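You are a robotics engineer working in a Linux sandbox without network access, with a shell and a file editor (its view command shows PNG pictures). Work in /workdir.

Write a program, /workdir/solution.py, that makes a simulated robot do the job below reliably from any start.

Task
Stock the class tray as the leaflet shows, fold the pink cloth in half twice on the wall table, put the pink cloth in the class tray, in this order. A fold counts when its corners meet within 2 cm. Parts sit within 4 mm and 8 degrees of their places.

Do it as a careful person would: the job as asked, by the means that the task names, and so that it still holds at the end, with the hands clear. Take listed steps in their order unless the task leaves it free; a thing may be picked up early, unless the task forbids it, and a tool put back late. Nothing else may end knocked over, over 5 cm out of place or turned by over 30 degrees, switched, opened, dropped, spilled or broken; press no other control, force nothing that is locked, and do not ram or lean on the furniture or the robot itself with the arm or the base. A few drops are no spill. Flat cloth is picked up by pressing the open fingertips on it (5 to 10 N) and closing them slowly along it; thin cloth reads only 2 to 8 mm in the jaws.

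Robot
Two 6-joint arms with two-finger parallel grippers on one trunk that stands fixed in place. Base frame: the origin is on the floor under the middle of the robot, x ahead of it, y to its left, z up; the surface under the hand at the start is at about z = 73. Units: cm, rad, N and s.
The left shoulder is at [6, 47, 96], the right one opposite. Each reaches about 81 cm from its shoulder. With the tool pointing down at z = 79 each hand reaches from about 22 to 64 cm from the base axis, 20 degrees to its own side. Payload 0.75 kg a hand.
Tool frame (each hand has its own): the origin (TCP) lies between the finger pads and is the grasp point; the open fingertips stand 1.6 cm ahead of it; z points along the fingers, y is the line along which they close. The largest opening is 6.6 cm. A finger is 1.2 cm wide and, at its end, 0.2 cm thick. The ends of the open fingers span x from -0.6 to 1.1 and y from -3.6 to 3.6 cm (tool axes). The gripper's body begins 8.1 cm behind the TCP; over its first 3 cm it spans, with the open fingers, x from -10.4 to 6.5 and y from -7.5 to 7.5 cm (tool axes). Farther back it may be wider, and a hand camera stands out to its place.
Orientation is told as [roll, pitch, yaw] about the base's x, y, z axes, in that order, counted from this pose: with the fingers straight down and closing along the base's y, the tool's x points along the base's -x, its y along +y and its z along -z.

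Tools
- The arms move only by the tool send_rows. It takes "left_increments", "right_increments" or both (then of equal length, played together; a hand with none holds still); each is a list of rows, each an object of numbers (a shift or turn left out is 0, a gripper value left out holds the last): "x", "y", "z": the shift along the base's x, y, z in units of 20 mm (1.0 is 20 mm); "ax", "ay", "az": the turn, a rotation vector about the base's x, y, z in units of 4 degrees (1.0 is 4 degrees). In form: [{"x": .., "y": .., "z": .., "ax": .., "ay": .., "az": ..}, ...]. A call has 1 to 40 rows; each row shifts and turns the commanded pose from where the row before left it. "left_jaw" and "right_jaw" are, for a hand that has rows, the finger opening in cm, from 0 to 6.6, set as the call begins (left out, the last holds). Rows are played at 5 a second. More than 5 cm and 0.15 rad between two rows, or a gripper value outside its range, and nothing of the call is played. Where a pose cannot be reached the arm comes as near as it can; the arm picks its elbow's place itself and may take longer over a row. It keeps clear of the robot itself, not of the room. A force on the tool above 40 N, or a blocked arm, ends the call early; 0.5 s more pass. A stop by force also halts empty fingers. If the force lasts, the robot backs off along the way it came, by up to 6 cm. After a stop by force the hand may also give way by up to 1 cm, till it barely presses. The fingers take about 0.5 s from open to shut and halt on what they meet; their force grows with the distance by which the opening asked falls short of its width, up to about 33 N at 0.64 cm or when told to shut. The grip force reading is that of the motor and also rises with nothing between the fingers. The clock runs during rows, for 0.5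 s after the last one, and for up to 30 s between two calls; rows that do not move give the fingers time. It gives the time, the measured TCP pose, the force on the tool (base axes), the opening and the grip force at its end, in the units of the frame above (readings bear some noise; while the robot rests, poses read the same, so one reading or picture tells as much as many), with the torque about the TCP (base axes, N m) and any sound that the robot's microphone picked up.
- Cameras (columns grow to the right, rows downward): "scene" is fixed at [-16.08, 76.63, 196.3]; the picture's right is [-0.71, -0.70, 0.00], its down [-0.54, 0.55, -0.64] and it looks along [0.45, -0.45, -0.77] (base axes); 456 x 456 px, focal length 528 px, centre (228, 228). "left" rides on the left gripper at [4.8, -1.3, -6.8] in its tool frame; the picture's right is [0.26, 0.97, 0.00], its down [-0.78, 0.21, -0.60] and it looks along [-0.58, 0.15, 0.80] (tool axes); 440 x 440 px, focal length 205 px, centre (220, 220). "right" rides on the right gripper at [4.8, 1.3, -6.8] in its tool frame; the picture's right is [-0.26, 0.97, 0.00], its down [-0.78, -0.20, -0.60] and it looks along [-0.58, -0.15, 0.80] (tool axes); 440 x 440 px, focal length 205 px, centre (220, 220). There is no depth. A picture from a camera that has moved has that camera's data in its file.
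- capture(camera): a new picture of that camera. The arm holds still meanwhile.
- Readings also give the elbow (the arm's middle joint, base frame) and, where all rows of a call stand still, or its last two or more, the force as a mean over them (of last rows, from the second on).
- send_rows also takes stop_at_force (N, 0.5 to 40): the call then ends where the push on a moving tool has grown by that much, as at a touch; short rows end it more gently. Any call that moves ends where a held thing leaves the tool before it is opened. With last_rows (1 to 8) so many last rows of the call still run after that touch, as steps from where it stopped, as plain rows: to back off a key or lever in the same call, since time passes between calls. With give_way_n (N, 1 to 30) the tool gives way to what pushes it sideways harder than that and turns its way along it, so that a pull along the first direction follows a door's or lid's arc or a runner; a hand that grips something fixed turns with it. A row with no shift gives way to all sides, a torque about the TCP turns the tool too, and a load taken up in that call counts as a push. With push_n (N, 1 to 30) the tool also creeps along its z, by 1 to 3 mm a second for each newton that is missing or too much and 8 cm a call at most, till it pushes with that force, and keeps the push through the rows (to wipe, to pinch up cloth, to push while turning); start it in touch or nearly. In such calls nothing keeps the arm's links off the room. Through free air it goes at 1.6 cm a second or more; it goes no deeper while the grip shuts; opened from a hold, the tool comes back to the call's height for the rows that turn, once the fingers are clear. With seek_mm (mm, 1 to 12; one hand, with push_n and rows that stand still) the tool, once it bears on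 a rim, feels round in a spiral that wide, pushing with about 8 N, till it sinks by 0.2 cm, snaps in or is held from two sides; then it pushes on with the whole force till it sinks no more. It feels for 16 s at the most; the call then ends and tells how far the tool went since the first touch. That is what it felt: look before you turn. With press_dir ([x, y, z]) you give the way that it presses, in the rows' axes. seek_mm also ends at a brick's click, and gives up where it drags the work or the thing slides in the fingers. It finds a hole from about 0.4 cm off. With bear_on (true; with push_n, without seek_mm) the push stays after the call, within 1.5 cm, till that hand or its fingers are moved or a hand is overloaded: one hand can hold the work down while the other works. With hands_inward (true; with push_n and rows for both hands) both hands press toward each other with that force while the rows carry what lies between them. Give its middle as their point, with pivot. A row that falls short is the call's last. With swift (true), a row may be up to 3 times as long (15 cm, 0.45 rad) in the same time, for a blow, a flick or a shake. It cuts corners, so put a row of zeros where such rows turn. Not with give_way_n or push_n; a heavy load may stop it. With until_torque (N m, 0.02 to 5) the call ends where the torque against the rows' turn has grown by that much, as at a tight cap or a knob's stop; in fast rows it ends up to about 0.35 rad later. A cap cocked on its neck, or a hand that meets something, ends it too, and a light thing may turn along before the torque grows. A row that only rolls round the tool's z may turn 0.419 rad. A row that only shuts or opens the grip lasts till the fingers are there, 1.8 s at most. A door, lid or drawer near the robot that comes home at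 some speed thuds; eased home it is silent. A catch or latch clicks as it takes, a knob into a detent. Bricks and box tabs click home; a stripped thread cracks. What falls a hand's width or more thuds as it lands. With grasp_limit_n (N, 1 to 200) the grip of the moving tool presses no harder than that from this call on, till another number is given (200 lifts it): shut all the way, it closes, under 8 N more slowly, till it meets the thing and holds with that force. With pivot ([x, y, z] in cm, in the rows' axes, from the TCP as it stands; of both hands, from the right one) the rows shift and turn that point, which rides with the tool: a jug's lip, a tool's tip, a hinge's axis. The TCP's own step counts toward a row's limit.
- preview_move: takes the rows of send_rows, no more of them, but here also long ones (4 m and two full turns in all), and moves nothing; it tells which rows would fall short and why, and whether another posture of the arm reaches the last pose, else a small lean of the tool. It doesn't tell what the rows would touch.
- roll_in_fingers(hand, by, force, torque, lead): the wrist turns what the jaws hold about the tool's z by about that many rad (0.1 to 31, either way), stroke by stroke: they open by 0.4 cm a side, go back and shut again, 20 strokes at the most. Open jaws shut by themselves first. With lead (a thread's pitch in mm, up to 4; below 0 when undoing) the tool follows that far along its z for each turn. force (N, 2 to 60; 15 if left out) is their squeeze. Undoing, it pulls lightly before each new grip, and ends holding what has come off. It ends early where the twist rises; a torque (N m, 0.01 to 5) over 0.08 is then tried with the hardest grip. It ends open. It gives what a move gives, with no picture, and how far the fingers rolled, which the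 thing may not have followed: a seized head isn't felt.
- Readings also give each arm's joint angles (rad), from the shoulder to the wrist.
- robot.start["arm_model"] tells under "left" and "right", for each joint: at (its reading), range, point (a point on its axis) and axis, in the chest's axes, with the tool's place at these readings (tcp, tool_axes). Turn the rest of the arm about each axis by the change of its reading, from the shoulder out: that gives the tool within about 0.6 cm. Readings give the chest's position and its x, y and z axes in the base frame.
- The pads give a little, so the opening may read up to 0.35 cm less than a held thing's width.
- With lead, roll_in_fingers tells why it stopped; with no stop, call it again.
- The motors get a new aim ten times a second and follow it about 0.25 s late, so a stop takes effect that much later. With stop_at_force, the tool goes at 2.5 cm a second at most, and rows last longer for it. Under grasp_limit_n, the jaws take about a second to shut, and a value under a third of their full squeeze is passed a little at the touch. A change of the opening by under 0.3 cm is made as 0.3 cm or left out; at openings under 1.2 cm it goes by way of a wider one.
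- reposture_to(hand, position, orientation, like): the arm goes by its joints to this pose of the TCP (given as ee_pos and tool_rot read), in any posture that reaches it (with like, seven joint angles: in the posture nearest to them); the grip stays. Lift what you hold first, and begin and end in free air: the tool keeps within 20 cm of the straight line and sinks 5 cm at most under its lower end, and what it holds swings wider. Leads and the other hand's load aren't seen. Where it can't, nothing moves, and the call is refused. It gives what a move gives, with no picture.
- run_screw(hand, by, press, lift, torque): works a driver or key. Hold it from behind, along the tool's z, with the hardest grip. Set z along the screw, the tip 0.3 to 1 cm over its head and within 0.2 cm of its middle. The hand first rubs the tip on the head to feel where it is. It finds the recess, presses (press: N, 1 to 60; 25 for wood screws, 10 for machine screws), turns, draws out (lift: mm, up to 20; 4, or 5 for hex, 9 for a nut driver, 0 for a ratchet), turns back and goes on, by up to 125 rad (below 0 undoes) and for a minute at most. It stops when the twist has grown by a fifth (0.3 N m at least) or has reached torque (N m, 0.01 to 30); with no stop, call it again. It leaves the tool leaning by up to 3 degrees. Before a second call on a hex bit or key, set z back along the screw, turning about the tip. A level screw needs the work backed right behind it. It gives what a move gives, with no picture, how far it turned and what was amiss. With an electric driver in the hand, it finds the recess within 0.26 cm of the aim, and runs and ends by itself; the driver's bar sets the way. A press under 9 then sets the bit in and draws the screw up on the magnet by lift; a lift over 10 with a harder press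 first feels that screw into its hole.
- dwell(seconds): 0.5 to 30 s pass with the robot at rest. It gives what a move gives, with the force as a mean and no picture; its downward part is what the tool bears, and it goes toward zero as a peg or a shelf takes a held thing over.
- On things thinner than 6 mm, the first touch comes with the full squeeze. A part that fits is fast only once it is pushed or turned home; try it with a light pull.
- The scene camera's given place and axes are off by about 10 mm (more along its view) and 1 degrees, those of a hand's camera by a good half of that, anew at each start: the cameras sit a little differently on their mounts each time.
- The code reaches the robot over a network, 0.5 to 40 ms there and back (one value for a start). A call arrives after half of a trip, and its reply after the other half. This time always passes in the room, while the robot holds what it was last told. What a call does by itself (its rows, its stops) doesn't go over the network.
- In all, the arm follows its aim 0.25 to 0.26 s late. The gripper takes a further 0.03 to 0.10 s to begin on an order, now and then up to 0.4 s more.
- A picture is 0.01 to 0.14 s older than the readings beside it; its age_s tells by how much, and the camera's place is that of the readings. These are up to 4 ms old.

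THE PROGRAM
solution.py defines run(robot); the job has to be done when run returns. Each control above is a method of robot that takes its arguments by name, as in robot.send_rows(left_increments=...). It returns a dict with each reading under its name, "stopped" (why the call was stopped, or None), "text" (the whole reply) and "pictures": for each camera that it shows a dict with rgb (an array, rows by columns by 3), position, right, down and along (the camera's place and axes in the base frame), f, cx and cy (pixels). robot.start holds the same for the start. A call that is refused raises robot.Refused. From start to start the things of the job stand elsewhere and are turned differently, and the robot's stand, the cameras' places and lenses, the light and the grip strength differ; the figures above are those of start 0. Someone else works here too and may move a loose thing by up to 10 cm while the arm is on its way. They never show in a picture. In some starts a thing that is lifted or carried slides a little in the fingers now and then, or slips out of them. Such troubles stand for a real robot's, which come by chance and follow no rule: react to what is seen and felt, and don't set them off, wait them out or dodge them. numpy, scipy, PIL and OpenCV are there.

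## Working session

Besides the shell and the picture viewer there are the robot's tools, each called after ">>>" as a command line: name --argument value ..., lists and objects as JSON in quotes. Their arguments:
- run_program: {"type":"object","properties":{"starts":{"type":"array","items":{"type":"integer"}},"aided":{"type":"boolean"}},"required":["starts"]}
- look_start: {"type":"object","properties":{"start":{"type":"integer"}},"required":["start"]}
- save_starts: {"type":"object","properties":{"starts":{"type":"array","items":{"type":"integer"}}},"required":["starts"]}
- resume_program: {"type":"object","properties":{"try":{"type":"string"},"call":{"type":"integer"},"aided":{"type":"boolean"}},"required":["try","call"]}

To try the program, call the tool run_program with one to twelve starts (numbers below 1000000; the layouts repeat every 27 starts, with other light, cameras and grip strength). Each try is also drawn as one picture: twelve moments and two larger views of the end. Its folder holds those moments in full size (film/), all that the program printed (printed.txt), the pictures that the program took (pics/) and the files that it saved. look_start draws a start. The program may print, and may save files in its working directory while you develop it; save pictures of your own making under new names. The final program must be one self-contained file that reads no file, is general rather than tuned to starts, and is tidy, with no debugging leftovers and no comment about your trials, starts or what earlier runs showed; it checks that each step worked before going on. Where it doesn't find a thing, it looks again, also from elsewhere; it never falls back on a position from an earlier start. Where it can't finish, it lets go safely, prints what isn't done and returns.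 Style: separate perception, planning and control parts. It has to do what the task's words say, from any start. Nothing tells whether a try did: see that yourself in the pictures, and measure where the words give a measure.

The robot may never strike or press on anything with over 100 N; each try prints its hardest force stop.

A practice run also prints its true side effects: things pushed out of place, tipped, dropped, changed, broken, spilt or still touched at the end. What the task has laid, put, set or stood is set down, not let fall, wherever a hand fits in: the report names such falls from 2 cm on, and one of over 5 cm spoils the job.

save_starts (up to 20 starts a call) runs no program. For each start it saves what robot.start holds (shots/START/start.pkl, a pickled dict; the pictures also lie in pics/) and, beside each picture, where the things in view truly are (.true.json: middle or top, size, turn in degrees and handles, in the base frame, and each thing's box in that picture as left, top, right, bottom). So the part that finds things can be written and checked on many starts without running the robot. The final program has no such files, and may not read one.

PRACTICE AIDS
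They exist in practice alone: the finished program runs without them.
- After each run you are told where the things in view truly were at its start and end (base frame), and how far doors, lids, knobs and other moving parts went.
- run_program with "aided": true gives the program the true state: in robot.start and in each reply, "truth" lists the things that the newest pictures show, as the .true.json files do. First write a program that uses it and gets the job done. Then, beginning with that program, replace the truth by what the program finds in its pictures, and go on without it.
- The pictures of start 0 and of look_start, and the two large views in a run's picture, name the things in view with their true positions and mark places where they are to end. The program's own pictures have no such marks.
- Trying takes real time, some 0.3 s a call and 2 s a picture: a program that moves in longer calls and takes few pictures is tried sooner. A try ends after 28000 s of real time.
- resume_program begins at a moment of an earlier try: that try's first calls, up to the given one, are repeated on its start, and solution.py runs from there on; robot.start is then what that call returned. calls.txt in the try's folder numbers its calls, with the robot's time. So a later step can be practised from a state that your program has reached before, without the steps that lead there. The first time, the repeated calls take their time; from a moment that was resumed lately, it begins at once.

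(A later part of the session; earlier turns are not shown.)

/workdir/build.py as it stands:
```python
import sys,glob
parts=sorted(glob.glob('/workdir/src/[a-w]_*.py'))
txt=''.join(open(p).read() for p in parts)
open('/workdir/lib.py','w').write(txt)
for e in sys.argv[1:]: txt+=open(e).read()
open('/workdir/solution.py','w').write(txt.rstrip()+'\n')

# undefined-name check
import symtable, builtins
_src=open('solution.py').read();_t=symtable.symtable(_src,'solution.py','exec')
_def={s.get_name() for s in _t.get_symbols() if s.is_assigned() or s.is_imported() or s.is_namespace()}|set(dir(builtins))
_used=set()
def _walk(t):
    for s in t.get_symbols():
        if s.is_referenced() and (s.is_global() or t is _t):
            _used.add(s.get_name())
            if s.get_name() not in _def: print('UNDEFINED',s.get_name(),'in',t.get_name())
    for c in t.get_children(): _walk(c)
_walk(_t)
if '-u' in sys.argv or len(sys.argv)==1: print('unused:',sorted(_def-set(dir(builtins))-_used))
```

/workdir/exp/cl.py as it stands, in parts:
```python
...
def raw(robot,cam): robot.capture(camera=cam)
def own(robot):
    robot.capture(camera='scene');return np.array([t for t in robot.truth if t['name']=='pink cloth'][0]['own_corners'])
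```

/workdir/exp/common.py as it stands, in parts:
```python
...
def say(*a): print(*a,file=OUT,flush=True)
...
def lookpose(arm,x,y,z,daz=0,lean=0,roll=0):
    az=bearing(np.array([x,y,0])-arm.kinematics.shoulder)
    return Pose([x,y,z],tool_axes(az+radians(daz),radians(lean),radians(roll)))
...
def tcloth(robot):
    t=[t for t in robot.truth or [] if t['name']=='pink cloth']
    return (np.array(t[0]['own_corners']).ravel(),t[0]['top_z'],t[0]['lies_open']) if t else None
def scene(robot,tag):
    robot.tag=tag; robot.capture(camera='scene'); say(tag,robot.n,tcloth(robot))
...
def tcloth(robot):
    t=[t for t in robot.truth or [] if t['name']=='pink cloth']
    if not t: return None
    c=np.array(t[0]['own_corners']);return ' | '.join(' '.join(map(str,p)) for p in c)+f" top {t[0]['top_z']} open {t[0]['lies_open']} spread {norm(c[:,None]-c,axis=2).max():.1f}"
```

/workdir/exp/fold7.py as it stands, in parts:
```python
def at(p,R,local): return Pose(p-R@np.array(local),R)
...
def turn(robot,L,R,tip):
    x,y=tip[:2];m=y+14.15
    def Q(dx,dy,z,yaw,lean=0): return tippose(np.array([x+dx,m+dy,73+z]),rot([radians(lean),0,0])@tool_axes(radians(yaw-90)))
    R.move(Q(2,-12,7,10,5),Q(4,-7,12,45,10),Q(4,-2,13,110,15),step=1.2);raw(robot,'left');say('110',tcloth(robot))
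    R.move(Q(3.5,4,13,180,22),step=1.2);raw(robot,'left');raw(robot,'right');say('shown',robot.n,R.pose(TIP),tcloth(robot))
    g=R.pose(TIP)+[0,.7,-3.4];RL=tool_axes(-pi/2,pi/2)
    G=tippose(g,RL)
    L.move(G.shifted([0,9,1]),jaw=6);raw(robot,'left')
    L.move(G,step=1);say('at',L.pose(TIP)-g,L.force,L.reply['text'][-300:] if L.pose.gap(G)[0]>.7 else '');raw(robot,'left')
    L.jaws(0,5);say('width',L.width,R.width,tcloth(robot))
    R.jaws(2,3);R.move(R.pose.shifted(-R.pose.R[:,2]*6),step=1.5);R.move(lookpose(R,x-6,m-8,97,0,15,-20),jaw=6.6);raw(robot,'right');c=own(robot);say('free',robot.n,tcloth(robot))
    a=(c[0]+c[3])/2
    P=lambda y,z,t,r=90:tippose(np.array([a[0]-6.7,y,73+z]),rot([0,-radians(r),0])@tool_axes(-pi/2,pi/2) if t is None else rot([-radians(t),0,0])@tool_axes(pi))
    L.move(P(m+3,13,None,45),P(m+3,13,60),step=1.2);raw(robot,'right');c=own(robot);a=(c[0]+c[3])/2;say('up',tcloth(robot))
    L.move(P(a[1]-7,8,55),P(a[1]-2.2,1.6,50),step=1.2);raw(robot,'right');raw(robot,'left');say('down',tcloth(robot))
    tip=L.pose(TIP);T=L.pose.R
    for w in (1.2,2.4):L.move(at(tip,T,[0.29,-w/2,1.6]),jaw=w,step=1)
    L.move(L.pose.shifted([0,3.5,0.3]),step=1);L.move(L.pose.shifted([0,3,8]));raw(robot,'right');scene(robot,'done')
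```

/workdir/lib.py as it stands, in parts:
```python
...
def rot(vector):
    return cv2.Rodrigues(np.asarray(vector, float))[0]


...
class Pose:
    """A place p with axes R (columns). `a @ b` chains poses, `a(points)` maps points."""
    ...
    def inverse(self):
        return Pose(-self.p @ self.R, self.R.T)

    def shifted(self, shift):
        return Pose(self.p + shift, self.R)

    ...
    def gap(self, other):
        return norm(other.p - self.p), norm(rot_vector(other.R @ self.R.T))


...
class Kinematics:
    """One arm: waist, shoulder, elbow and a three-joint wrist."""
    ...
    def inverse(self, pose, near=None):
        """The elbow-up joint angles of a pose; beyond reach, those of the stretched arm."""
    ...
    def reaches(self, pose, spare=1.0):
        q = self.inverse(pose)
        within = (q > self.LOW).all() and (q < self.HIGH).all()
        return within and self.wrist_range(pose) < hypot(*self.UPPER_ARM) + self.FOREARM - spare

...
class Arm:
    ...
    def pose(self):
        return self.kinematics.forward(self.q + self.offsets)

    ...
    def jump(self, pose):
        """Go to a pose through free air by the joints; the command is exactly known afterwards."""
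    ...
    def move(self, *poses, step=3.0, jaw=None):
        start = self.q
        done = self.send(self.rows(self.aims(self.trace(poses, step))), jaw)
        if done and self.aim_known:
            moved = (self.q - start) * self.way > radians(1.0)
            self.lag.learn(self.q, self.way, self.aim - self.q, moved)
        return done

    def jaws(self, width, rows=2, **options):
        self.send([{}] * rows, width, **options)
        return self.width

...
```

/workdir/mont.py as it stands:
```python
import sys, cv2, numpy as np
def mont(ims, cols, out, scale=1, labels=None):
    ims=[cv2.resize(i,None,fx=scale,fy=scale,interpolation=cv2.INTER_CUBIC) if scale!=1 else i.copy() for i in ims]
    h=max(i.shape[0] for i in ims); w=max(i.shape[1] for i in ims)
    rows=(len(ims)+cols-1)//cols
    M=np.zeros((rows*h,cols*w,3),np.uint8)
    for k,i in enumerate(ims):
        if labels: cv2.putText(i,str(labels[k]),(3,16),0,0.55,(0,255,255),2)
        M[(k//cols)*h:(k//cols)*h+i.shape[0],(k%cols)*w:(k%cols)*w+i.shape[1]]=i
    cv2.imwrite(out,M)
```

```bash
cd /workdir; cat src/b_view.py src/c_cloth.py
```

```text
# ======================================================================================
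# Perception: pictures, edges and the hand cameras
# ======================================================================================

class View:
    """A picture with the camera's pose (axes: right, down, along) and the pixels that can be used."""

    def __init__(self, picture, gains=1.0):
        self.rgb = cv2.GaussianBlur(picture["rgb"].astype(np.float32), (0, 0), 0.7) * np.float32(gains)
        self.camera = Pose(picture["position"], np.c_[picture["right"], picture["down"], picture["along"]])
        self.f = picture["f"]
        self.centre = np.array([picture["cx"], picture["cy"]]) - 0.5
        self.free = np.zeros(self.rgb.shape[:2], np.uint8)
        self.free[3:-3, 3:-3] = 1
        self.q = self.tool = None

    def project(self, points):
        local = self.camera.local(points)
        return local[..., :2] / np.maximum(local[..., 2:], 0.05) * self.f + self.centre

    def rays(self, pixels):
        flat = (np.asarray(pixels, float) - self.centre) / self.f
        return np.concatenate([flat, np.ones_like(flat[..., :1])], -1) @ self.camera.R.T

    def on_level(self, pixels, z):
        rays = self.rays(pixels)
        return self.camera.p + rays * ((z - self.camera.p[2]) / np.minimum(rays[..., 2:], -0.02))

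    def sample(self, pixels, image=None, method=cv2.INTER_LINEAR):
        image = self.rgb if image is None else image
        grid = np.clip(pixels, -9, 999).astype(np.float32)
        if grid.size == 0:
            return np.zeros(grid.shape[:-1] + image.shape[2:], image.dtype)
        values = cv2.remap(image, grid.reshape(-1, grid.shape[-2], 2), None, method, borderMode=cv2.BORDER_REPLICATE)
        return values.reshape(grid.shape[:-1] + image.shape[2:])

    def sees(self, pixels):
        return self.sample(pixels, self.free, cv2.INTER_NEAREST) > 0

    def normals(self, points, tangents, toward):
        """Pixels of edge points and the edges' normals in the picture, on the side of `toward`."""
        pixels = self.project(points)
        along = unit(self.project(points + 0.01 * tangents) - pixels)
        normals = np.c_[-along[:, 1], along[:, 0]]
        side = ((self.project(points + 0.01 * toward) - pixels) * normals).sum(1, keepdims=True)
        return pixels, np.where(side < 0, -normals, normals)

    def profiles(self, pixels, normals, reach, image=None):
        """The picture along each normal, at half-pixel steps from -reach - 1 to reach + 1."""
        steps = np.arange(-reach - 1, reach + 1.01, 0.5)
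        line = pixels[:, None] + normals[:, None] * steps[:, None]
        beside = (normals[:, ::-1] * [-1, 1])[:, None]
        return sum(self.sample(line + k * beside, image) for k in (-1, 0, 1)) / 3

    def slopes(self, points, normals):
        """How many pixels each point moves along its normal for each cm that it shifts."""
        local = self.camera.local(points)
        depth = np.maximum(local[:, 2:], 0.5)
        inward = -(normals * local[:, :2]).sum(1, keepdims=True) / depth
        return np.c_[normals, inward] * self.f / depth @ self.camera.R.T


def rises(profiles):
    return profiles[:, 2:] - profiles[:, :-2]


def peaks(scores, spread=None):
    """Offset (pixels) and height of the peak in each row of scores; `spread` favours near ones."""
    steps = (np.arange(scores.shape[1]) - (scores.shape[1] - 1) / 2) / 2
    weighted = scores if spread is None else scores * np.exp(-0.5 * (steps / spread) ** 2)
    best = np.argmax(weighted[:, 1:-1], 1) + 1
    before, at, after = (scores[np.arange(len(best)), best + k] for k in (-1, 0, 1))
    between = np.clip(0.5 * (before - after) / np.minimum(before - 2 * at + after, -1e-6), -1, 1)
    return steps[best] + 0.5 * between, at


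def robust_step(slopes, misses, weights, scale, stiffness, pull):
    """The parameter step that explains the misses, with outliers damped and a spring toward `pull`."""
    step, spring = np.zeros(slopes.shape[1]), np.diag(np.square(stiffness))
    for width in (4 * scale, 2 * scale, scale, scale):
        w = weights / (1 + ((misses - slopes @ step) / width) ** 2)
        step = np.linalg.solve(slopes.T @ (slopes * w[:, None]) + spring, slopes.T @ (w * misses) + spring @ pull)
    return step


def chroma(rgb):
    """Log ratios of red and of blue to green; they change little with the light's strength."""
    logs = np.log(rgb + np.float32(6))
    return logs[..., 0] - logs[..., 1], logs[..., 2] - logs[..., 1]


class HandCamera:
    """Knows where one hand's camera truly sits, from the sight of its own fingers."""

    FAR_EDGE, NEAR_EDGE = np.array([-0.352, 0.094, -1.0]), np.array([0.21, 0.413, -1.0])

    def __init__(self, kinematics):
        self.kinematics = kinematics
        self.told = self.mount = None
        self.gains = np.ones(3)

    @staticmethod
    def tip_corners(side, width):
        return (np.array([-0.192, side * (width / 2 + 0.01), 1.615]),
                np.array([0.775, side * (width / 2 + 0.01), 1.605]),
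                np.array([0.775, side * (width / 2 + 0.236), 1.605]))

    def finger_edges(self, width):
        edges = []
        for side in (1, -1):
            far, inner, outer = self.tip_corners(side, width)
            far_edge, near_edge = self.FAR_EDGE * [1, side, 1], self.NEAR_EDGE * [1, side, 1]
            edges += [(far + t * far_edge, far_edge, [-1, 0, 0]) for t in np.linspace(0.3, 4.5, 12)]
            edges += [(outer + t * near_edge, near_edge, [1, 0, 0]) for t in np.linspace(0.3, 2.0, 8)]
            edges += [(far + t * (inner - far), inner - far, [0, 0, 1]) for t in np.linspace(0.25, 0.75, 4)]
        return [np.array(column, float) for column in zip(*edges)]

    def find_mount(self, pictures, tools, width):
        """Fit the mount to the outline of the open fingers in pictures taken at the read tool poses."""
        views = [View(picture) for picture in pictures]
        mounts = [tool.inverse() @ view.camera for tool, view in zip(tools, views)]
        self.told = Pose(np.mean([m.p for m in mounts], 0), Rotation.from_matrix([m.R for m in mounts]).mean().as_matrix())
        view = views[0]
        brightness = np.median([v.rgb.mean(2) for v in views], 0).astype(np.float32)
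        points, tangents, outward = self.finger_edges(width)
        error = np.zeros(6)
        for reach in (30, 30, 20, 12, 7, 4, 2, 2):
            view.camera = Pose(self.told.p + error[:3], rot(error[3:]) @ self.told.R)
            pixels, normals = view.normals(points, tangents, outward)
            misses, strength = peaks(rises(view.profiles(pixels, normals, reach, brightness)))
            slopes = -view.slopes(points, normals)
            slopes = np.c_[slopes, np.cross(points - view.camera.p, slopes)]
            weights = np.clip((strength - 5) / 15, 0, 1) * view.sees(pixels)
            error += robust_step(slopes, misses, weights, max(0.3, reach / 3), [0.5] * 3 + [60] * 3, -error)
        self.mount = Pose(self.told.p + error[:3], rot(error[3:]) @ self.told.R)
        return np.median(abs(misses)) < 0.6

    def view(self, picture, q, offsets, width):
        view = View(picture, self.gains)
        view.q = self.kinematics.inverse(view.camera @ self.told.inverse(), q)
        self.place(view, offsets)
        hidden = np.zeros_like(view.free)
        for side in (1, -1):
            far, inner, outer = self.tip_corners(side, width)
            flip = np.array([1, side, 1])
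            bulge = outer + flip * np.array([[0.9, 1.8, -4.2], [1.3, 3.6, -4.6], [1.2, 5.5, -5.5], [-1.5, 5.5, -8.0]])
            outline = np.vstack([far, inner, outer, far + 9.5 * flip * self.FAR_EDGE, inner + [1.0, 0, -5.0], bulge])
            cv2.fillConvexPoly(hidden, cv2.convexHull(view.project(view.tool(outline)).astype(np.int32)), 1)
        view.free &= 1 - cv2.dilate(hidden, np.ones((7, 7), np.uint8))
        return view

    def place(self, view, offsets):
        view.tool = self.kinematics.forward(view.q + offsets)
        view.camera = view.tool @ self.mount


# ======================================================================================
# Perception: the cloth, and the arms' joint offsets from its edges
# ======================================================================================

CLOTH_Z = TABLE_Z + 0.12


def cloth_mask(view, least=1500):
    red, blue = chroma(view.rgb)
    pink = (red > 0.28) & (red < 1.15) & (blue > 0.02) & (blue < red * 0.85) & (view.rgb[..., 0] > 55)
    mask = cv2.morphologyEx(pink.astype(np.uint8), cv2.MORPH_OPEN, np.ones((3, 3)))
    _, labels, stats, _ = cv2.connectedComponentsWithStats(mask)
    return (mask & (stats[:, cv2.CC_STAT_AREA] >= least)[labels]).astype(np.uint8)


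def cloth_outline(view):
    """Pixels on the cloth's outline, with the outward normals."""
    pixels, normals = [np.zeros((0, 2))], [np.zeros((0, 2))]
    for contour in cv2.findContours(cloth_mask(view), cv2.RETR_EXTERNAL, cv2.CHAIN_APPROX_NONE)[0]:
        line = contour[:, 0].astype(float)
        along = unit(np.roll(line, -5, 0) - np.roll(line, 5, 0))
        pixels.append(line[::4])
        normals.append((along[:, ::-1] * [-1, 1])[::4])
    pixels, normals = np.vstack(pixels), np.vstack(normals)
    seen = view.sees(pixels) & view.sees(pixels + 4 * normals)
    pixels, normals = pixels[seen], normals[seen]
    if not len(pixels):
        return pixels, normals
    profiles = view.profiles(pixels, normals, 3)
    offsets, strength = peaks(rises(profiles[..., 1] - profiles[..., 0]))
    clean = (strength > 5) & (profiles[:, -1].mean(1) > 0.4 * profiles[:, 0].mean(1))
    return (pixels + normals * offsets[:, None])[clean], normals[clean]


def table_gains(views):
    """Colour gains that make the table top round the cloth neutral."""
    colours = []
    for view in views:
        pixels, normals = cloth_outline(view)
        colours.append(view.sample(pixels + 5 * normals))
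    colours = np.vstack(colours)
    return 1 / np.median(colours / colours.mean(1, keepdims=True), 0)


def find_offsets(camera, views):
    """The joint offsets that make the open cloth's four edges agree in all views, and its corners."""
    outlines = [cloth_outline(view) for view in views]
    points = [view.on_level(pixels, CLOTH_Z) for view, (pixels, _) in zip(views, outlines)]
    tangents = [unit(view.on_level(pixels + normals[:, ::-1] * [-1, 1], CLOTH_Z) - p)
                for view, (pixels, normals), p in zip(views, outlines, points)]
    facing = np.concatenate([np.arctan2(t[:, 0], -t[:, 1]) for t in tangents])
    if len(facing) < 200:
        raise Trouble("the cloth is not in sight")
    yaw = np.angle(np.exp(4j * facing).sum()) / 4
    sides = np.round((facing - yaw) / (pi / 2)).astype(int) % 4
    usable = np.cos(4 * (facing - yaw)) > 0.3
    if min(np.bincount(sides[usable], minlength=4)) < 10:
        raise Trouble("an edge of the cloth is not in sight")
    points = np.vstack(points)
    middle = np.median(points, 0)
    ranges = np.concatenate([norm(v.on_level(o[0], CLOTH_Z) - v.camera.p, axis=1) for v, o in zip(views, outlines)])
    angles = yaw + np.arange(4) * pi / 2
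    spans = [np.median((points[usable & (sides == k)] - middle) @ heading(angles[k])) for k in range(4)]

    def misses(x):
        for view in views:
            camera.place(view, x[:6])
        flat = np.vstack([view.on_level(pixels, CLOTH_Z) for view, (pixels, _) in zip(views, outlines)]) - middle
        across = flat[:, 0] * np.cos(x[6:10])[sides] + flat[:, 1] * np.sin(x[6:10])[sides] - x[10:][sides]
        return (across * views[0].f / ranges)[usable]

    x = np.r_[np.zeros(6), angles, spans]
    stiffness = np.r_[200, 60, 60, 60, 60, 20, np.full(4, 1.0), np.full(4, 0.01)]
    start = x.copy()
    for scale in (12, 6, 3, 1.5, 0.8, 0.8):
        now = misses(x)
        slopes = np.stack([(misses(x + 1e-4 * e) - now) / 1e-4 for e in np.eye(14)], 1)
        x += robust_step(slopes, -now, np.ones(len(now)), scale, stiffness, start - x)
    spread = np.median(abs(misses(x)))
    lines = np.c_[np.cos(x[6:10]), np.sin(x[6:10])]
    corners = [np.r_[np.linalg.solve(lines[[k - 1, k]], x[10:][[k - 1, k]]), 0] + middle for k in range(4)]
    return x[:6], np.array(corners), spread


def waist_offsets(shoulders, corners):
    """The turn of each arm about its waist that makes both see the cloth in the same place."""
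    swing = [np.cross(UP, c - shoulder)[:, :2].ravel() for shoulder, c in zip(shoulders, corners)]
    apart = (corners[1] - corners[0])[:, :2].ravel()
    return np.linalg.lstsq(np.c_[swing[0], -swing[1]], apart, rcond=None)[0]


def edge_points(views):
    """Points on the cloth's outline on the table, with their outward directions."""
    points, facing = [], []
    for view in views:
        pixels, normals = cloth_outline(view)
        flat = view.on_level(pixels, CLOTH_Z)
        along = unit(view.on_level(pixels + normals[:, ::-1] * [-1, 1], CLOTH_Z) - flat)
        points.append(flat)
        facing.append(np.cross(UP, along))
    return np.vstack(points), np.vstack(facing)


def find_cloth(views, yaw):
    """The corners of the cloth as it lies, anticlockwise from the near right one of a cloth turned by `yaw`."""
    points, facing = edge_points(views)
    if len(points) < 30:
        return None
    angles = np.arctan2(facing[:, 1], facing[:, 0])
    yaw += np.angle(np.exp(4j * (angles - yaw)).sum()) / 4
    middle = np.median(points, 0)
    lines = []
    for k in (2, 3, 0, 1):
        normal = heading(yaw + k * pi / 2)
        along = np.cross(UP, normal)
        side = points[facing @ normal > 0.87] - middle
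        if len(side) < 6:
            return None
        level = np.median(side @ normal)
        shift, slope = robust_step(np.c_[np.ones(len(side)), side @ along], side @ normal - level,
                                   np.ones(len(side)), 0.15, [0.01, 3.0], np.zeros(2))
        lines.append(np.r_[(normal - slope * along)[:2], level + shift])
    lines = np.array(lines)
    return np.array([middle + np.r_[np.linalg.solve(lines[[k, (k + 1) % 4], :2], lines[[k, (k + 1) % 4], 2]), 0]
                     for k in range(4)])
```

```bash
cd /workdir; cat ml.py mp.py; cat exp/fold5.py | head -70; ls runs | tail -30; cat runs/015*/out.txt | head -40
```

```text
import sys,glob,cv2,os
from mont import mont
# ml.py run last-n cols scale
fs=[]
for d in sorted(glob.glob(f'runs/{sys.argv[1]}*')):
    fs+=[f for f in sorted(glob.glob(f'{d}/pics/*.png'),key=lambda f:int(os.path.basename(f).split('_')[0])) if len(sys.argv)<6 or sys.argv[5] not in f][-int(sys.argv[2]):]
mont([cv2.imread(f) for f in fs],int(sys.argv[3]),'v/m.png',float(sys.argv[4]),[f.split('/')[1][9:]+':'+os.path.basename(f)[:-4] for f in fs])
import sys,glob,cv2,os
from mont import mont
d=sys.argv[1];lo=int(sys.argv[2]);hi=int(sys.argv[3]);cols=int(sys.argv[4]) if len(sys.argv)>4 else 4;sc=float(sys.argv[5]) if len(sys.argv)>5 else 1
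flt=sys.argv[6] if len(sys.argv)>6 else ''
fs=[f for f in sorted(glob.glob(f'runs/{d}/pics/*{flt}*.png'),key=lambda f:int(os.path.basename(f).split('_')[0])) if lo<=int(os.path.basename(f).split('_')[0])<=hi]
mont([cv2.imread(f) for f in fs],cols,'v/m.png',sc,[os.path.basename(f)[:-4] for f in fs]);print(len(fs))
def tilted(head,tilt): return rot(heading(head)*tilt)@tool_axes(head)
def at(p,R,local): return Pose(p-R@np.array(local),R)
def run(robot):
    robot=Rec(robot)
    try: go(robot)
    finally: save()
def go(robot):
    robot.no=no=startno(robot);say(no)
    L,R,c=calibrate(robot);arms=(L,R)
    NL,NR,FR,FL=c;yaw=bearing(FL+FR-NL-NR);ex=heading(yaw);ey=np.cross(UP,ex);w,f=6.6,5
    poses=[]
    for a,s in((L,1),(R,-1)):
        g=((NL+FL)/2 if s>0 else (NR+FR)/2)-s*ey*2.5
        P=holdpose(a,g,yaw-s*pi/2,ex,0)
        a.move(P.shifted(UP*10));poses.append(P)
    pinch(arms,poses,w,f)
    tt=tr_(robot,'class tray','centre');ty=wrap(2*radians(tt['yaw']+90))/2;ex=heading(ty);ey=np.cross(UP,ex);tc=np.array(tt['centre'])*[1,1,0]+UP*73
    cu=-5.75 if abs(tt['yaw']+90)<45 else 5.75
    over={0:1.6,1:1.2,3:1.6,4:1.6,7:1.2,23:1.6,25:1.4}.get(no,1.4)
    un=max(cu-10.5,(min(NL[0],NR[0])+3-tc[0]))
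    span=norm((L.pose(TIP)-R.pose(TIP))[:2])-.2
    mid=tc+ex*(un+10.6)+ey*(11-over+16.3)+UP*.1;ends=[mid+ey*span/2,mid-ey*span/2+UP*2]
    lay(arms,13.85-w/2+.5,ends,ex,[ty-pi/2,ty+pi/2],0)
    c=own(robot);e=(c[1]+c[2])/2;u=(e-tc)@ex+6.3;say('edge v',(c[1:3]-tc)@ey,'u',u,un,robot.n);ve=(e-tc)@ey
    L.move(lookpose(L,tc[0]+u-14,tc[1]+40,92,0,10,40),jaw=6.6)
    T=tilted(ty,radians(45));low=[0.29,-3.3,1.6]
    P=lambda v,z:at(tc+ex*u+ey*v+UP*z,T,low)
    R.move(P(ve-2,9),jaw=6.6);R.move(P(ve-2,2.5));R.move(P(ve-2,.7),step=1);raw(robot,'right');say('low',R.pose(low)-tc,R.force)
    R.move(P(10.4,.65),step=.6);raw(robot,'right');say('in',R.pose(low)-tc,R.force,tcloth(robot))
    R.move(P(10.4,2.9),step=.8);raw(robot,'right');R.move(P(ve+2.2,3),step=.6)
    tip=R.pose(low)
    for w in (4.5,2.5,1.2,0):
        R.move(at(tip,T,[0.29,-w/2,1.6]),jaw=w,step=1)
    ws=[R.jaws(0,1) for k in range(4)];say('shut',ws,R.reply['right_gripper_force'],robot.n)
    Q=lambda v,z,t:at(tc+ex*u+ey*v+UP*z,tilted(ty,radians(t)),TIP)
    R.move(Q(12.5,6,45),step=1.2);raw(robot,'right');R.move(Q(11,9,45),Q(11.5,13,40),step=1.2);raw(robot,'right');raw(robot,'left');c=own(robot);say('apex',R.width,tcloth(robot),robot.n)
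    if abs(c[1,2]-c[2,2])>5: return
    a=(c[0]+c[3])/2;av=(a-tc)@ey;u=(a-tc)@ex+6.3
    for t in range(40,60,3):
        if R.kinematics.reaches(Q(av-1,2,t),1.0): break
    say('left end',av,u,'tilt',t)
    R.move(Q(av-16,13,t),Q(av-12,11,t),Q(av-7,6,t),step=1.2)
    R.move(Q(av-4.5,2,t),step=1);raw(robot,'left');say('down',tcloth(robot),robot.n)
    tip=R.pose(TIP);T=R.pose.R
    for w in (1.5,3):R.move(at(tip,T,[0.29,-w/2,1.6]),jaw=w,step=1)
    R.move(R.pose.shifted(ey*3.5-UP*.3),step=1);R.move(R.pose.shifted(UP*8-ey*1));raw(robot,'left');c=own(robot);say('done',robot.n,tcloth(robot))
    m=c.mean(0);sv=(m-tc)@ey-15.9;u=(m-tc)@ex+6.3;T=tilted(ty,radians(35));say('spine',sv)
    if sv<16.3: return
    R.move(P(sv-1.2,7),jaw=6.6);R.move(P(sv-1.2,.15),step=1);raw(robot,'right');say('low',R.pose(low)-tc,R.force)
    R.move(P(sv+2.2,.1),step=.6);raw(robot,'right');say('in',R.pose(low)-tc,R.force,tcloth(robot))
    tip=R.pose(low)+UP*.5
    for w in (4.5,2.5,1.2,0):
        R.move(at(tip,T,[0.29,-w/2,1.6]),jaw=w,step=1)
    R.jaws(0,3);say('shut',R.width,R.reply['right_gripper_force'])
    R.move(Q(sv+1,5.5,45),step=1.2);u=cu;R.move(Q(4,6,45),Q(-6.5,5.5,45),step=1.5);raw(robot,'right');say('over',tcloth(robot))
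    R.move(Q(-6,2,40),step=1);tip=R.pose(TIP);T=R.pose.R
    for w in (1.5,3):R.move(at(tip,T,[0.29,-w/2,1.6]),jaw=w,step=1)
    R.move(R.pose.shifted(-ey*3.5+UP*2.5),step=1);R.move(lookpose(R,tc[0]+cu-10,tc[1],92,0,15,-20),jaw=6.6);raw(robot,'right');scene(robot,'end');say('tray',tc,ty)
008_start4
009_start0
009_start1
009_start2
009_start4
010_start2
011_start2
012_start0
012_start1
012_start2
012_start4
012_start5
012_start7
013_start0
014_start0
014_start2
014_start4
015_start0
016_start4
017_start1
017_start23
017_start25
017_start3
017_start4
017_start7
018_start0
018_start1
018_start4
019_start1
020_start1
edge v [8.53 8.86] u 1.1380343782791602 dir [ 0.03  0.7  -0.71]
low [1.6  7.13 0.87] [-8.2 -3.2  5.2]
in [ 1.77 10.27  0.86] [-8.2 -4.   5.1] 43.6 12.2 73.1 | 42.6 -20.6 75.3 | 43.3 -20.2 74.6 | 44.1 11.6 73.1 top 77.1 open 0.47 spread 32.9
up [ 1.64 10.97  2.24] 43.6 12.2 73.1 | 42.9 -20.6 76.0 | 43.7 -20.4 75.4 | 44.1 11.6 73.1 top 77.8 open 0.46 spread 32.9
shut 0.22 32.6 43.6 12.2 73.1 | 42.9 -20.7 75.9 | 43.8 -19.7 74.1 | 44.1 11.6 73.1 top 77.5 open 0.46 spread 33.0
apex 0.19 43.3 7.7 73.1 | 44.4 -19.4 87.6 | 45.7 -19.3 86.5 | 43.9 7.1 73.1 top 89.7 open 0.38 spread 30.8 20
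left end 36.54022305399654 0.37951867124136474
tilt 57
43.3 7.7 73.1 | 43.8 -1.7 79.2 | 45.8 -0.7 77.3 | 43.9 7.1 73.1 top 81.8 open 0.24 spread 11.2
down 43.3 7.8 73.1 | 43.2 2.7 75.6 | 45.0 2.5 73.5 | 43.9 7.1 73.1 top 77.2 open 0.24 spread 5.7 26
open 43.3 7.7 73.2 | 43.8 10.1 73.1 | 44.1 9.5 73.7 | 43.9 7.1 73.1 top 76.4 open 0.27 spread 3.0
done 34 43.3 7.7 73.2 | 43.8 10.1 73.1 | 44.1 9.5 73.7 | 43.9 7.1 73.1 top 76.4 open 0.27 spread 3.0
```

View /workdir/start0/pics/000_scene.png

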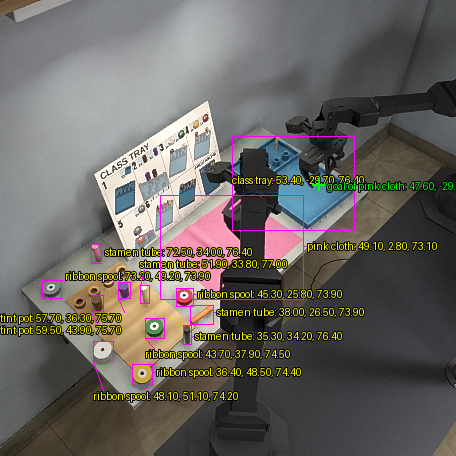

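```bash
cd /workdir; python - <<'E'
s=open('exp/fold7.py').read()
i=s.index("    g=R.pose(TIP)+[0,.7,-3.4]")
s=s[:i]+'''    g=R.pose(TIP)+[0,.7,-3.4];dip=radians(20)
    RL=rot([dip,0,0])@np.c_[[0,0,1.],[-1,0,0],[0,-1,0]]
    G=tippose(g,RL)
    L.jump(G.shifted(-RL[:,2]*9));L.jaws(6,1);raw(robot,'left')
    L.move(G,step=1);say('at',robot.n,L.pose(TIP)-g,L.force,np.degrees(L.q),L.reply['text'][-300:] if L.pose.gap(G)[0]>.7 else '');raw(robot,'left')
    L.jaws(0,5);say('width',L.width,R.width,tcloth(robot))
    R.jaws(2,3);R.move(R.pose.shifted(-R.pose.R[:,2]*6),step=1.5);R.move(lookpose(R,x-6,m-8,97,0,15,-20),jaw=6.6);raw(robot,'right');c=own(robot);say('free',robot.n,tcloth(robot))
    a=(c[0]+c[3])/2
    P=lambda y,z,t,r=90:tippose(np.array([a[0]-6.7,y,73+z]),rot([radians(90-t),0,0])@rot([0,-radians(r),0])@RL)
    L.move(P(m+3,12,90,45),P(m+3,13,60),step=1.2);raw(robot,'right');c=own(robot);a=(c[0]+c[3])/2;say('up',np.degrees(L.q),tcloth(robot))
    L.move(P(a[1]-7,8,55),P(a[1]-2.2,1.6,50),step=1.2);raw(robot,'right');raw(robot,'left');say('down',tcloth(robot))
    tip=L.pose(TIP);T=L.pose.R
    for w in (1.2,2.4):L.move(at(tip,T,[0.29,w/2,1.6]),jaw=w,step=1)
    L.move(L.pose.shifted([0,3.5,0.3]),step=1);L.move(L.pose.shifted([0,3,8]));raw(robot,'right');scene(robot,'done')
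'''
open('exp/fold7.py','w').write(s)
E
python build.py exp/common.py exp/cl.py exp/cl2.py exp/fold7.py
python - <<'E'
from lib import *
np.set_printoptions(precision=1,suppress=True)
TIP=np.array([0.29,0,1.6])
def tippose(p,R): return Pose(p-R@TIP,R)
K=Kinematics('left')
RL=rot([radians(20),0,0])@np.c_[[0,0,1.],[-1,0,0],[0,-1,0]]
print(np.linalg.det(RL),RL[:,2])
for m in(-3,9):
  P=lambda y,z,t,r=90:tippose(np.array([44,y,73+z]),rot([radians(90-t),0,0])@rot([0,-radians(r),0])@RL)
  for p in(P(m+13,13,90,0),P(m+4.7,9.6,90,0),P(m+3,12,90,45),P(m+3,13,60),P(m+9,8,55),P(m+14,1.6,50)):
    print(np.degrees(K.inverse(p)),K.reaches(p),p.R[:,2],p.R[:,1])
E
```

```text
1.0 [ 0.  -0.9 -0.3]
[ 23.6  36.7 104.6  95.3  59.8  41.6] True [ 0.  -0.9 -0.3] [-1.  0.  0.]
[ 33.3  46.4  92.8 101.9  53.4  42.9] True [ 0.  -0.9 -0.3] [-1.  0.  0.]
[ 38.9  42.3 101.3 129.9  49.  -18.8] True [ 0.2 -0.9 -0.2] [-0.7  0.  -0.7]
[ 43.5  33.8 101.8 125.1  25.7 -60.8] True [ 0.3 -0.8 -0.5] [-0.   0.5 -0.9]
[ 38.2  34.9 110.  127.2  29.6 -70.5] True [ 0.3 -0.8 -0.5] [-0.   0.6 -0.8]
[ 33.4  40.9 113.7 130.9  33.  -82. ] True [ 0.3 -0.7 -0.6] [-0.   0.6 -0.8]
[  6.9  33.1 112.6  83.9  69.7  36.6] True [ 0.  -0.9 -0.3] [-1.  0.  0.]
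[ 18.8  40.4 107.   94.6  63.2  34.8] True [ 0.  -0.9 -0.3] [-1.  0.  0.]
[ 23.9  36.  117.  119.3  60.7 -22.7] True [ 0.2 -0.9 -0.2] [-0.7  0.  -0.7]
[ 29.3  25.  119.6 118.7  38.2 -66.1] True [ 0.3 -0.8 -0.5] [-0.   0.5 -0.9]
[ 21.7  28.8 124.3 116.5  41.1 -74.7] True [ 0.3 -0.8 -0.5] [-0.   0.6 -0.8]
[ 15.2  37.3 125.1 117.2  42.9 -86.2] True [ 0.3 -0.7 -0.6] [-0.   0.6 -0.8]
```

```bash
cd /workdir; sed -i 's/P(a\[1\]-2.2,1.6,50)/P(a[1]-2.2,1.7,45)/' exp/fold7.py; python build.py exp/common.py exp/cl.py exp/cl2.py exp/fold7.py
```

```text
(no output)
```

>>> run_program --starts '[0,1,4]' --aided true

```text
start 0: the program ran to its end; ended at 134 s after 85 calls; force stops 0; side effects: none; picture: runs/021_start0/film.png
truly, at the start (base frame, cm): class tray middle [53.4, -29.7, 76.4], turned -93.0 degrees; ribbon spool middle [43.7, 37.9, 74.5], turned 152.0 degrees; ribbon spool middle [48.1, 51.1, 74.2], turned -62.0 degrees; ribbon spool middle [45.3, 25.8, 73.9], turned 90.0 degrees; ribbon spool middle [36.4, 48.5, 74.4], turned -161.0 degrees; ribbon spool middle [73.2, 49.2, 73.9], turned -35.0 degrees; stamen tube middle [35.3, 34.2, 76.4], turned -33.0 degrees; stamen tube middle [38.0, 26.5, 73.9], turned 175.0 degrees; stamen tube middle [51.9, 33.8, 77.0], turned -110.0 degrees; stamen tube middle [72.5, 34.0, 76.4], turned -66.0 degrees; tint pot middle [57.7, 36.3, 75.7], turned -70.0 degrees; tint pot middle [59.5, 43.9, 75.7], turned 123.0 degrees; pink cloth middle [49.1, 2.8, 73.1], its own corners [[35.4, 19.5, 73.1], [35.0, -13.7, 73.1], [62.6, -13.5, 73.1], [63.2, 18.7, 73.1]], 98% lying open; wall table top [56.0, 5.0, 73.0], turned -90.0 degrees; class tray top [47.6, -29.4, 73.5], turned -93.0 degrees
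truly, at the end (base frame, cm): class tray middle [53.4, -29.7, 76.4], turned -93.0 degrees; ribbon spool middle [43.7, 37.9, 74.5], turned 152.0 degrees; ribbon spool middle [48.1, 51.1, 74.2], turned -62.0 degrees; ribbon spool middle [45.3, 25.8, 73.9], turned 90.0 degrees; ribbon spool middle [36.4, 48.5, 74.4], turned -161.0 degrees; ribbon spool middle [73.2, 49.2, 73.9], turned -35.0 degrees; stamen tube middle [35.3, 34.2, 76.4], turned -33.0 degrees; stamen tube middle [38.0, 26.5, 73.9], turned 175.0 degrees; stamen tube middle [51.9, 33.8, 77.0], turned -110.0 degrees; stamen tube middle [72.5, 34.0, 76.4], turned -66.0 degrees; tint pot middle [57.7, 36.3, 75.7], turned -70.0 degrees; tint pot middle [59.5, 43.9, 75.7], turned 123.0 degrees; pink cloth middle [46.1, 11.4, 73.8], its own corners [[52.4, 17.0, 73.1], [50.8, 19.7, 74.2], [47.8, 19.2, 73.1], [52.6, 16.7, 73.1]], 22% lying open; wall table top [56.0, 5.0, 73.0], turned -90.0 degrees; class tray top [47.6, -29.4, 73.5], turned -93.0 degrees; parts board middle [52.2, 39.5, 74.1], turned -90.0 degrees

start 1: the program ran to its end; ended at 131 s after 85 calls; force stops 0; side effects: none; picture: runs/021_start1/film.png
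truly, at the start (base frame, cm): class tray middle [58.3, -30.8, 76.4], turned -88.0 degrees; ribbon spool middle [35.8, 43.5, 74.3], turned 88.0 degrees; ribbon spool middle [53.8, 51.9, 73.9], turned 106.0 degrees; ribbon spool middle [40.4, 51.0, 74.2], turned -170.0 degrees; ribbon spool middle [48.6, 32.9, 74.5], turned -166.0 degrees; ribbon spool middle [40.9, 26.0, 73.9], turned -171.0 degrees; stamen tube middle [75.9, 39.3, 76.4], turned 57.0 degrees; stamen tube middle [56.9, 26.5, 73.9], turned 169.0 degrees; stamen tube middle [60.5, 52.0, 76.4], turned 2.0 degrees; stamen tube middle [47.2, 26.2, 76.4], turned -57.0 degrees; tint pot middle [74.5, 48.4, 75.1], turned 117.0 degrees; tint pot middle [53.3, 39.5, 75.7], turned 139.0 degrees; pink cloth middle [51.6, 3.7, 73.1], its own corners [[36.9, 19.6, 73.1], [38.5, -13.7, 73.1], [66.3, -11.8, 73.4], [64.8, 20.3, 73.1]], 100% lying open; wall table top [56.0, 5.0, 73.0], turned -90.0 degrees; class tray top [52.6, -31.0, 73.5], turned -88.0 degrees; parts board middle [52.2, 39.5, 74.1], turned -90.0 degrees
truly, at the end (base frame, cm): class tray middle [58.3, -30.8, 76.4], turned -88.0 degrees; ribbon spool middle [35.8, 43.5, 74.3], turned 88.0 degrees; ribbon spool middle [53.8, 51.9, 73.9], turned 106.0 degrees; ribbon spool middle [40.4, 51.0, 74.2], turned -170.0 degrees; ribbon spool middle [48.6, 32.9, 74.5], turned -166.0 degrees; ribbon spool middle [40.9, 26.0, 73.9], turned -171.0 degrees; stamen tube middle [75.9, 39.3, 76.4], turned 57.0 degrees; stamen tube middle [56.9, 26.5, 73.9], turned 169.0 degrees; stamen tube middle [60.5, 52.0, 76.4], turned 2.0 degrees; stamen tube middle [48.3, 23.5, 73.9], turned 16.0 degrees; tint pot middle [74.5, 48.4, 75.1], turned 117.0 degrees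; tint pot middle [53.3, 39.5, 75.7], turned 139.0 degrees; pink cloth middle [45.7, 8.9, 74.1], its own corners [[52.2, 16.2, 73.1], [49.2, 14.9, 73.3], [47.4, 17.5, 73.1], [52.8, 15.0, 73.1]], 23% lying open; wall table top [56.0, 5.0, 73.0], turned -90.0 degrees; parts board middle [52.2, 39.5, 74.1], turned -90.0 degrees; leaflet middle [72.0, 7.3, 87.7], turned -90.0 degrees

start 4: the program ran to its end; ended at 130 s after 85 calls; force stops 0; side effects: none; picture: runs/021_start4/film.png
truly, at the start (base frame, cm): class tray middle [55.1, -29.8, 76.4], turned -89.0 degrees; ribbon spool middle [72.6, 33.5, 73.9], turned -86.0 degrees; ribbon spool middle [46.5, 51.0, 74.2], turned -174.0 degrees; ribbon spool middle [37.5, 48.3, 74.5], turned 25.0 degrees; ribbon spool middle [55.9, 44.5, 74.5], turned 57.0 degrees; ribbon spool middle [55.8, 30.5, 74.5], turned 140.0 degrees; stamen tube middle [56.1, 36.4, 77.0], turned -92.0 degrees; stamen tube middle [64.4, 52.2, 76.4], turned 81.0 degrees; stamen tube middle [33.4, 34.4, 76.4], turned 56.0 degrees; stamen tube middle [57.7, 52.2, 76.4], turned 152.0 degrees; tint pot middle [73.7, 43.4, 75.1], turned -152.0 degrees; tint pot middle [72.5, 52.7, 75.1], turned -40.0 degrees; pink cloth middle [48.2, 8.0, 73.1], its own corners [[34.5, 24.7, 73.1], [34.1, -8.5, 73.1], [61.8, -8.3, 73.1], [62.3, 23.9, 73.1]], 98% lying open; wall table top [56.0, 5.0, 73.0], turned -90.0 degrees; class tray top [49.4, -29.9, 73.5], turned -89.0 degrees
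truly, at the end (base frame, cm): class tray middle [55.1, -29.8, 76.4], turned -89.0 degrees; ribbon spool middle [72.6, 33.5, 73.9], turned -86.0 degrees; ribbon spool middle [46.5, 51.0, 74.2], turned -174.0 degrees; ribbon spool middle [37.5, 48.3, 74.5], turned 25.0 degrees; ribbon spool middle [55.9, 44.5, 74.5], turned 57.0 degrees; ribbon spool middle [55.8, 30.5, 74.5], turned 140.0 degrees; stamen tube middle [56.1, 36.4, 77.0], turned -92.0 degrees; stamen tube middle [64.4, 52.2, 76.4], turned 81.0 degrees; stamen tube middle [33.4, 34.4, 76.4], turned 56.0 degrees; stamen tube middle [57.7, 52.2, 76.4], turned 152.0 degrees; tint pot middle [73.7, 43.4, 75.1], turned -152.0 degrees; tint pot middle [72.5, 52.7, 75.1], turned -40.0 degrees; pink cloth middle [45.7, 9.8, 73.9], its own corners [[51.6, 17.5, 73.1], [48.9, 15.5, 73.7], [44.6, 16.9, 73.3], [52.1, 16.4, 73.1]], 24% lying open; wall table top [56.0, 5.0, 73.0], turned -90.0 degrees; class tray top [49.4, -29.9, 73.5], turned -89.0 degrees; parts board middle [52.2, 39.5, 74.1], turned -90.0 degrees
```

```bash
cd /workdir; for d in runs/021*; do cut -c1-190 $d/out.txt | tail -n +9; done; python ml.py 021 12 6 0.6
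```

```text
110 51.8 16.9 73.1 | 50.1 -3.2 76.6 | 49.7 -2.2 76.4 | 52.0 16.6 73.1 top 88.4 open 0.28 spread 20.5
shown 61 [44.39  4.91 86.03] 51.8 16.9 73.1 | 48.2 10.7 78.0 | 45.2 10.2 77.1 | 52.0 16.6 73.1 top 88.8 open 0.23 spread 10.2
at 65 [ 0.12  0.09 -0.17] [-9.9  6.3  5. ] [  29.12   44.52   97.67  -81.05  -56.95 -143.62] 
width 0.25 0.15 51.8 16.9 73.1 | 48.4 10.8 78.0 | 44.9 10.2 76.9 | 52.0 16.6 73.1 top 88.7 open 0.23 spread 10.3
free 72 51.8 16.9 73.1 | 46.9 10.6 78.0 | 46.0 11.0 77.4 | 52.0 16.6 73.1 top 88.6 open 0.23 spread 9.4
up [ 38.79  31.13 106.72 119.64  29.28 -64.68] 51.8 16.9 73.1 | 48.2 9.8 85.6 | 47.6 10.0 83.7 | 52.0 16.6 73.1 top 88.4 open 0.23 spread 14.8
down 52.4 17.0 73.1 | 49.5 19.2 75.0 | 47.6 19.0 73.1 | 52.6 16.7 73.1 top 77.5 open 0.21 spread 5.5
done 85 52.4 17.0 73.1 | 50.8 19.7 74.2 | 47.8 19.2 73.1 | 52.6 16.7 73.1 top 77.2 open 0.22 spread 5.4
110 52.0 16.0 73.1 | 49.4 -3.9 75.8 | 49.6 -2.4 77.1 | 52.6 14.8 73.1 top 87.4 open 0.28 spread 20.2
shown 61 [44.14  4.21 85.93] 52.0 16.0 73.1 | 48.2 9.3 76.9 | 45.0 8.8 77.6 | 52.6 14.8 73.1 top 88.1 open 0.23 spread 11.0
at 65 [-0.19  0.02 -0.03] [-8.2  6.3  4.3] [  28.93   44.72   97.04  -77.49  -56.71 -140.16] 
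width 0.17 0.22 52.0 16.0 73.1 | 47.1 9.4 76.5 | 44.5 8.8 77.6 | 52.6 14.8 73.1 top 88.1 open 0.23 spread 11.3
free 72 52.0 16.0 73.1 | 45.5 9.6 76.4 | 44.4 9.9 77.8 | 52.6 14.8 73.1 top 87.3 open 0.23 spread 10.8
up [ 38.03  32.91 103.66 122.07  28.18 -59.22] 52.0 16.0 73.1 | 50.0 8.8 83.4 | 47.9 9.1 84.0 | 52.6 14.8 73.1 top 87.5 open 0.24 spread 13.5
down 52.2 16.2 73.1 | 49.1 14.9 73.3 | 46.7 17.6 73.4 | 52.8 15.0 73.1 top 78.4 open 0.22 spread 6.6
done 85 52.2 16.2 73.1 | 49.2 14.9 73.3 | 47.4 17.5 73.1 | 52.8 15.0 73.1 top 78.4 open 0.23 spread 6.0
110 51.6 17.5 73.1 | 48.3 -3.7 76.9 | 48.4 -2.6 75.5 | 52.0 16.4 73.1 top 87.4 open 0.28 spread 21.8
shown 61 [44.36  4.92 85.91] 51.6 17.4 73.1 | 48.7 8.4 77.8 | 48.1 9.0 76.8 | 52.0 16.4 73.1 top 88.0 open 0.24 spread 10.6
at 65 [-0.03  0.07 -0.14] [-8.3  5.9  5. ] [  29.83   44.33   97.8   -82.78  -57.76 -137.8 ] 
width 0.2 0.23 51.6 17.4 73.1 | 48.6 8.4 77.7 | 48.1 9.0 76.8 | 52.0 16.4 73.1 top 87.9 open 0.24 spread 10.5
free 72 51.6 17.4 73.1 | 45.3 9.0 77.4 | 44.4 9.7 76.2 | 52.0 16.4 73.1 top 87.7 open 0.24 spread 11.3
up [ 39.41  31.49 106.83 119.3   28.71 -59.33] 51.6 17.5 73.1 | 48.7 8.4 84.0 | 48.1 9.6 81.7 | 52.0 16.4 73.1 top 87.5 open 0.24 spread 14.5
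down 51.6 17.5 73.1 | 48.7 15.5 73.8 | 44.5 16.9 73.3 | 52.1 16.4 73.1 top 76.6 open 0.23 spread 7.6
done 85 51.6 17.5 73.1 | 48.9 15.5 73.7 | 44.6 16.9 73.3 | 52.1 16.4 73.1 top 76.1 open 0.24 spread 7.5
```

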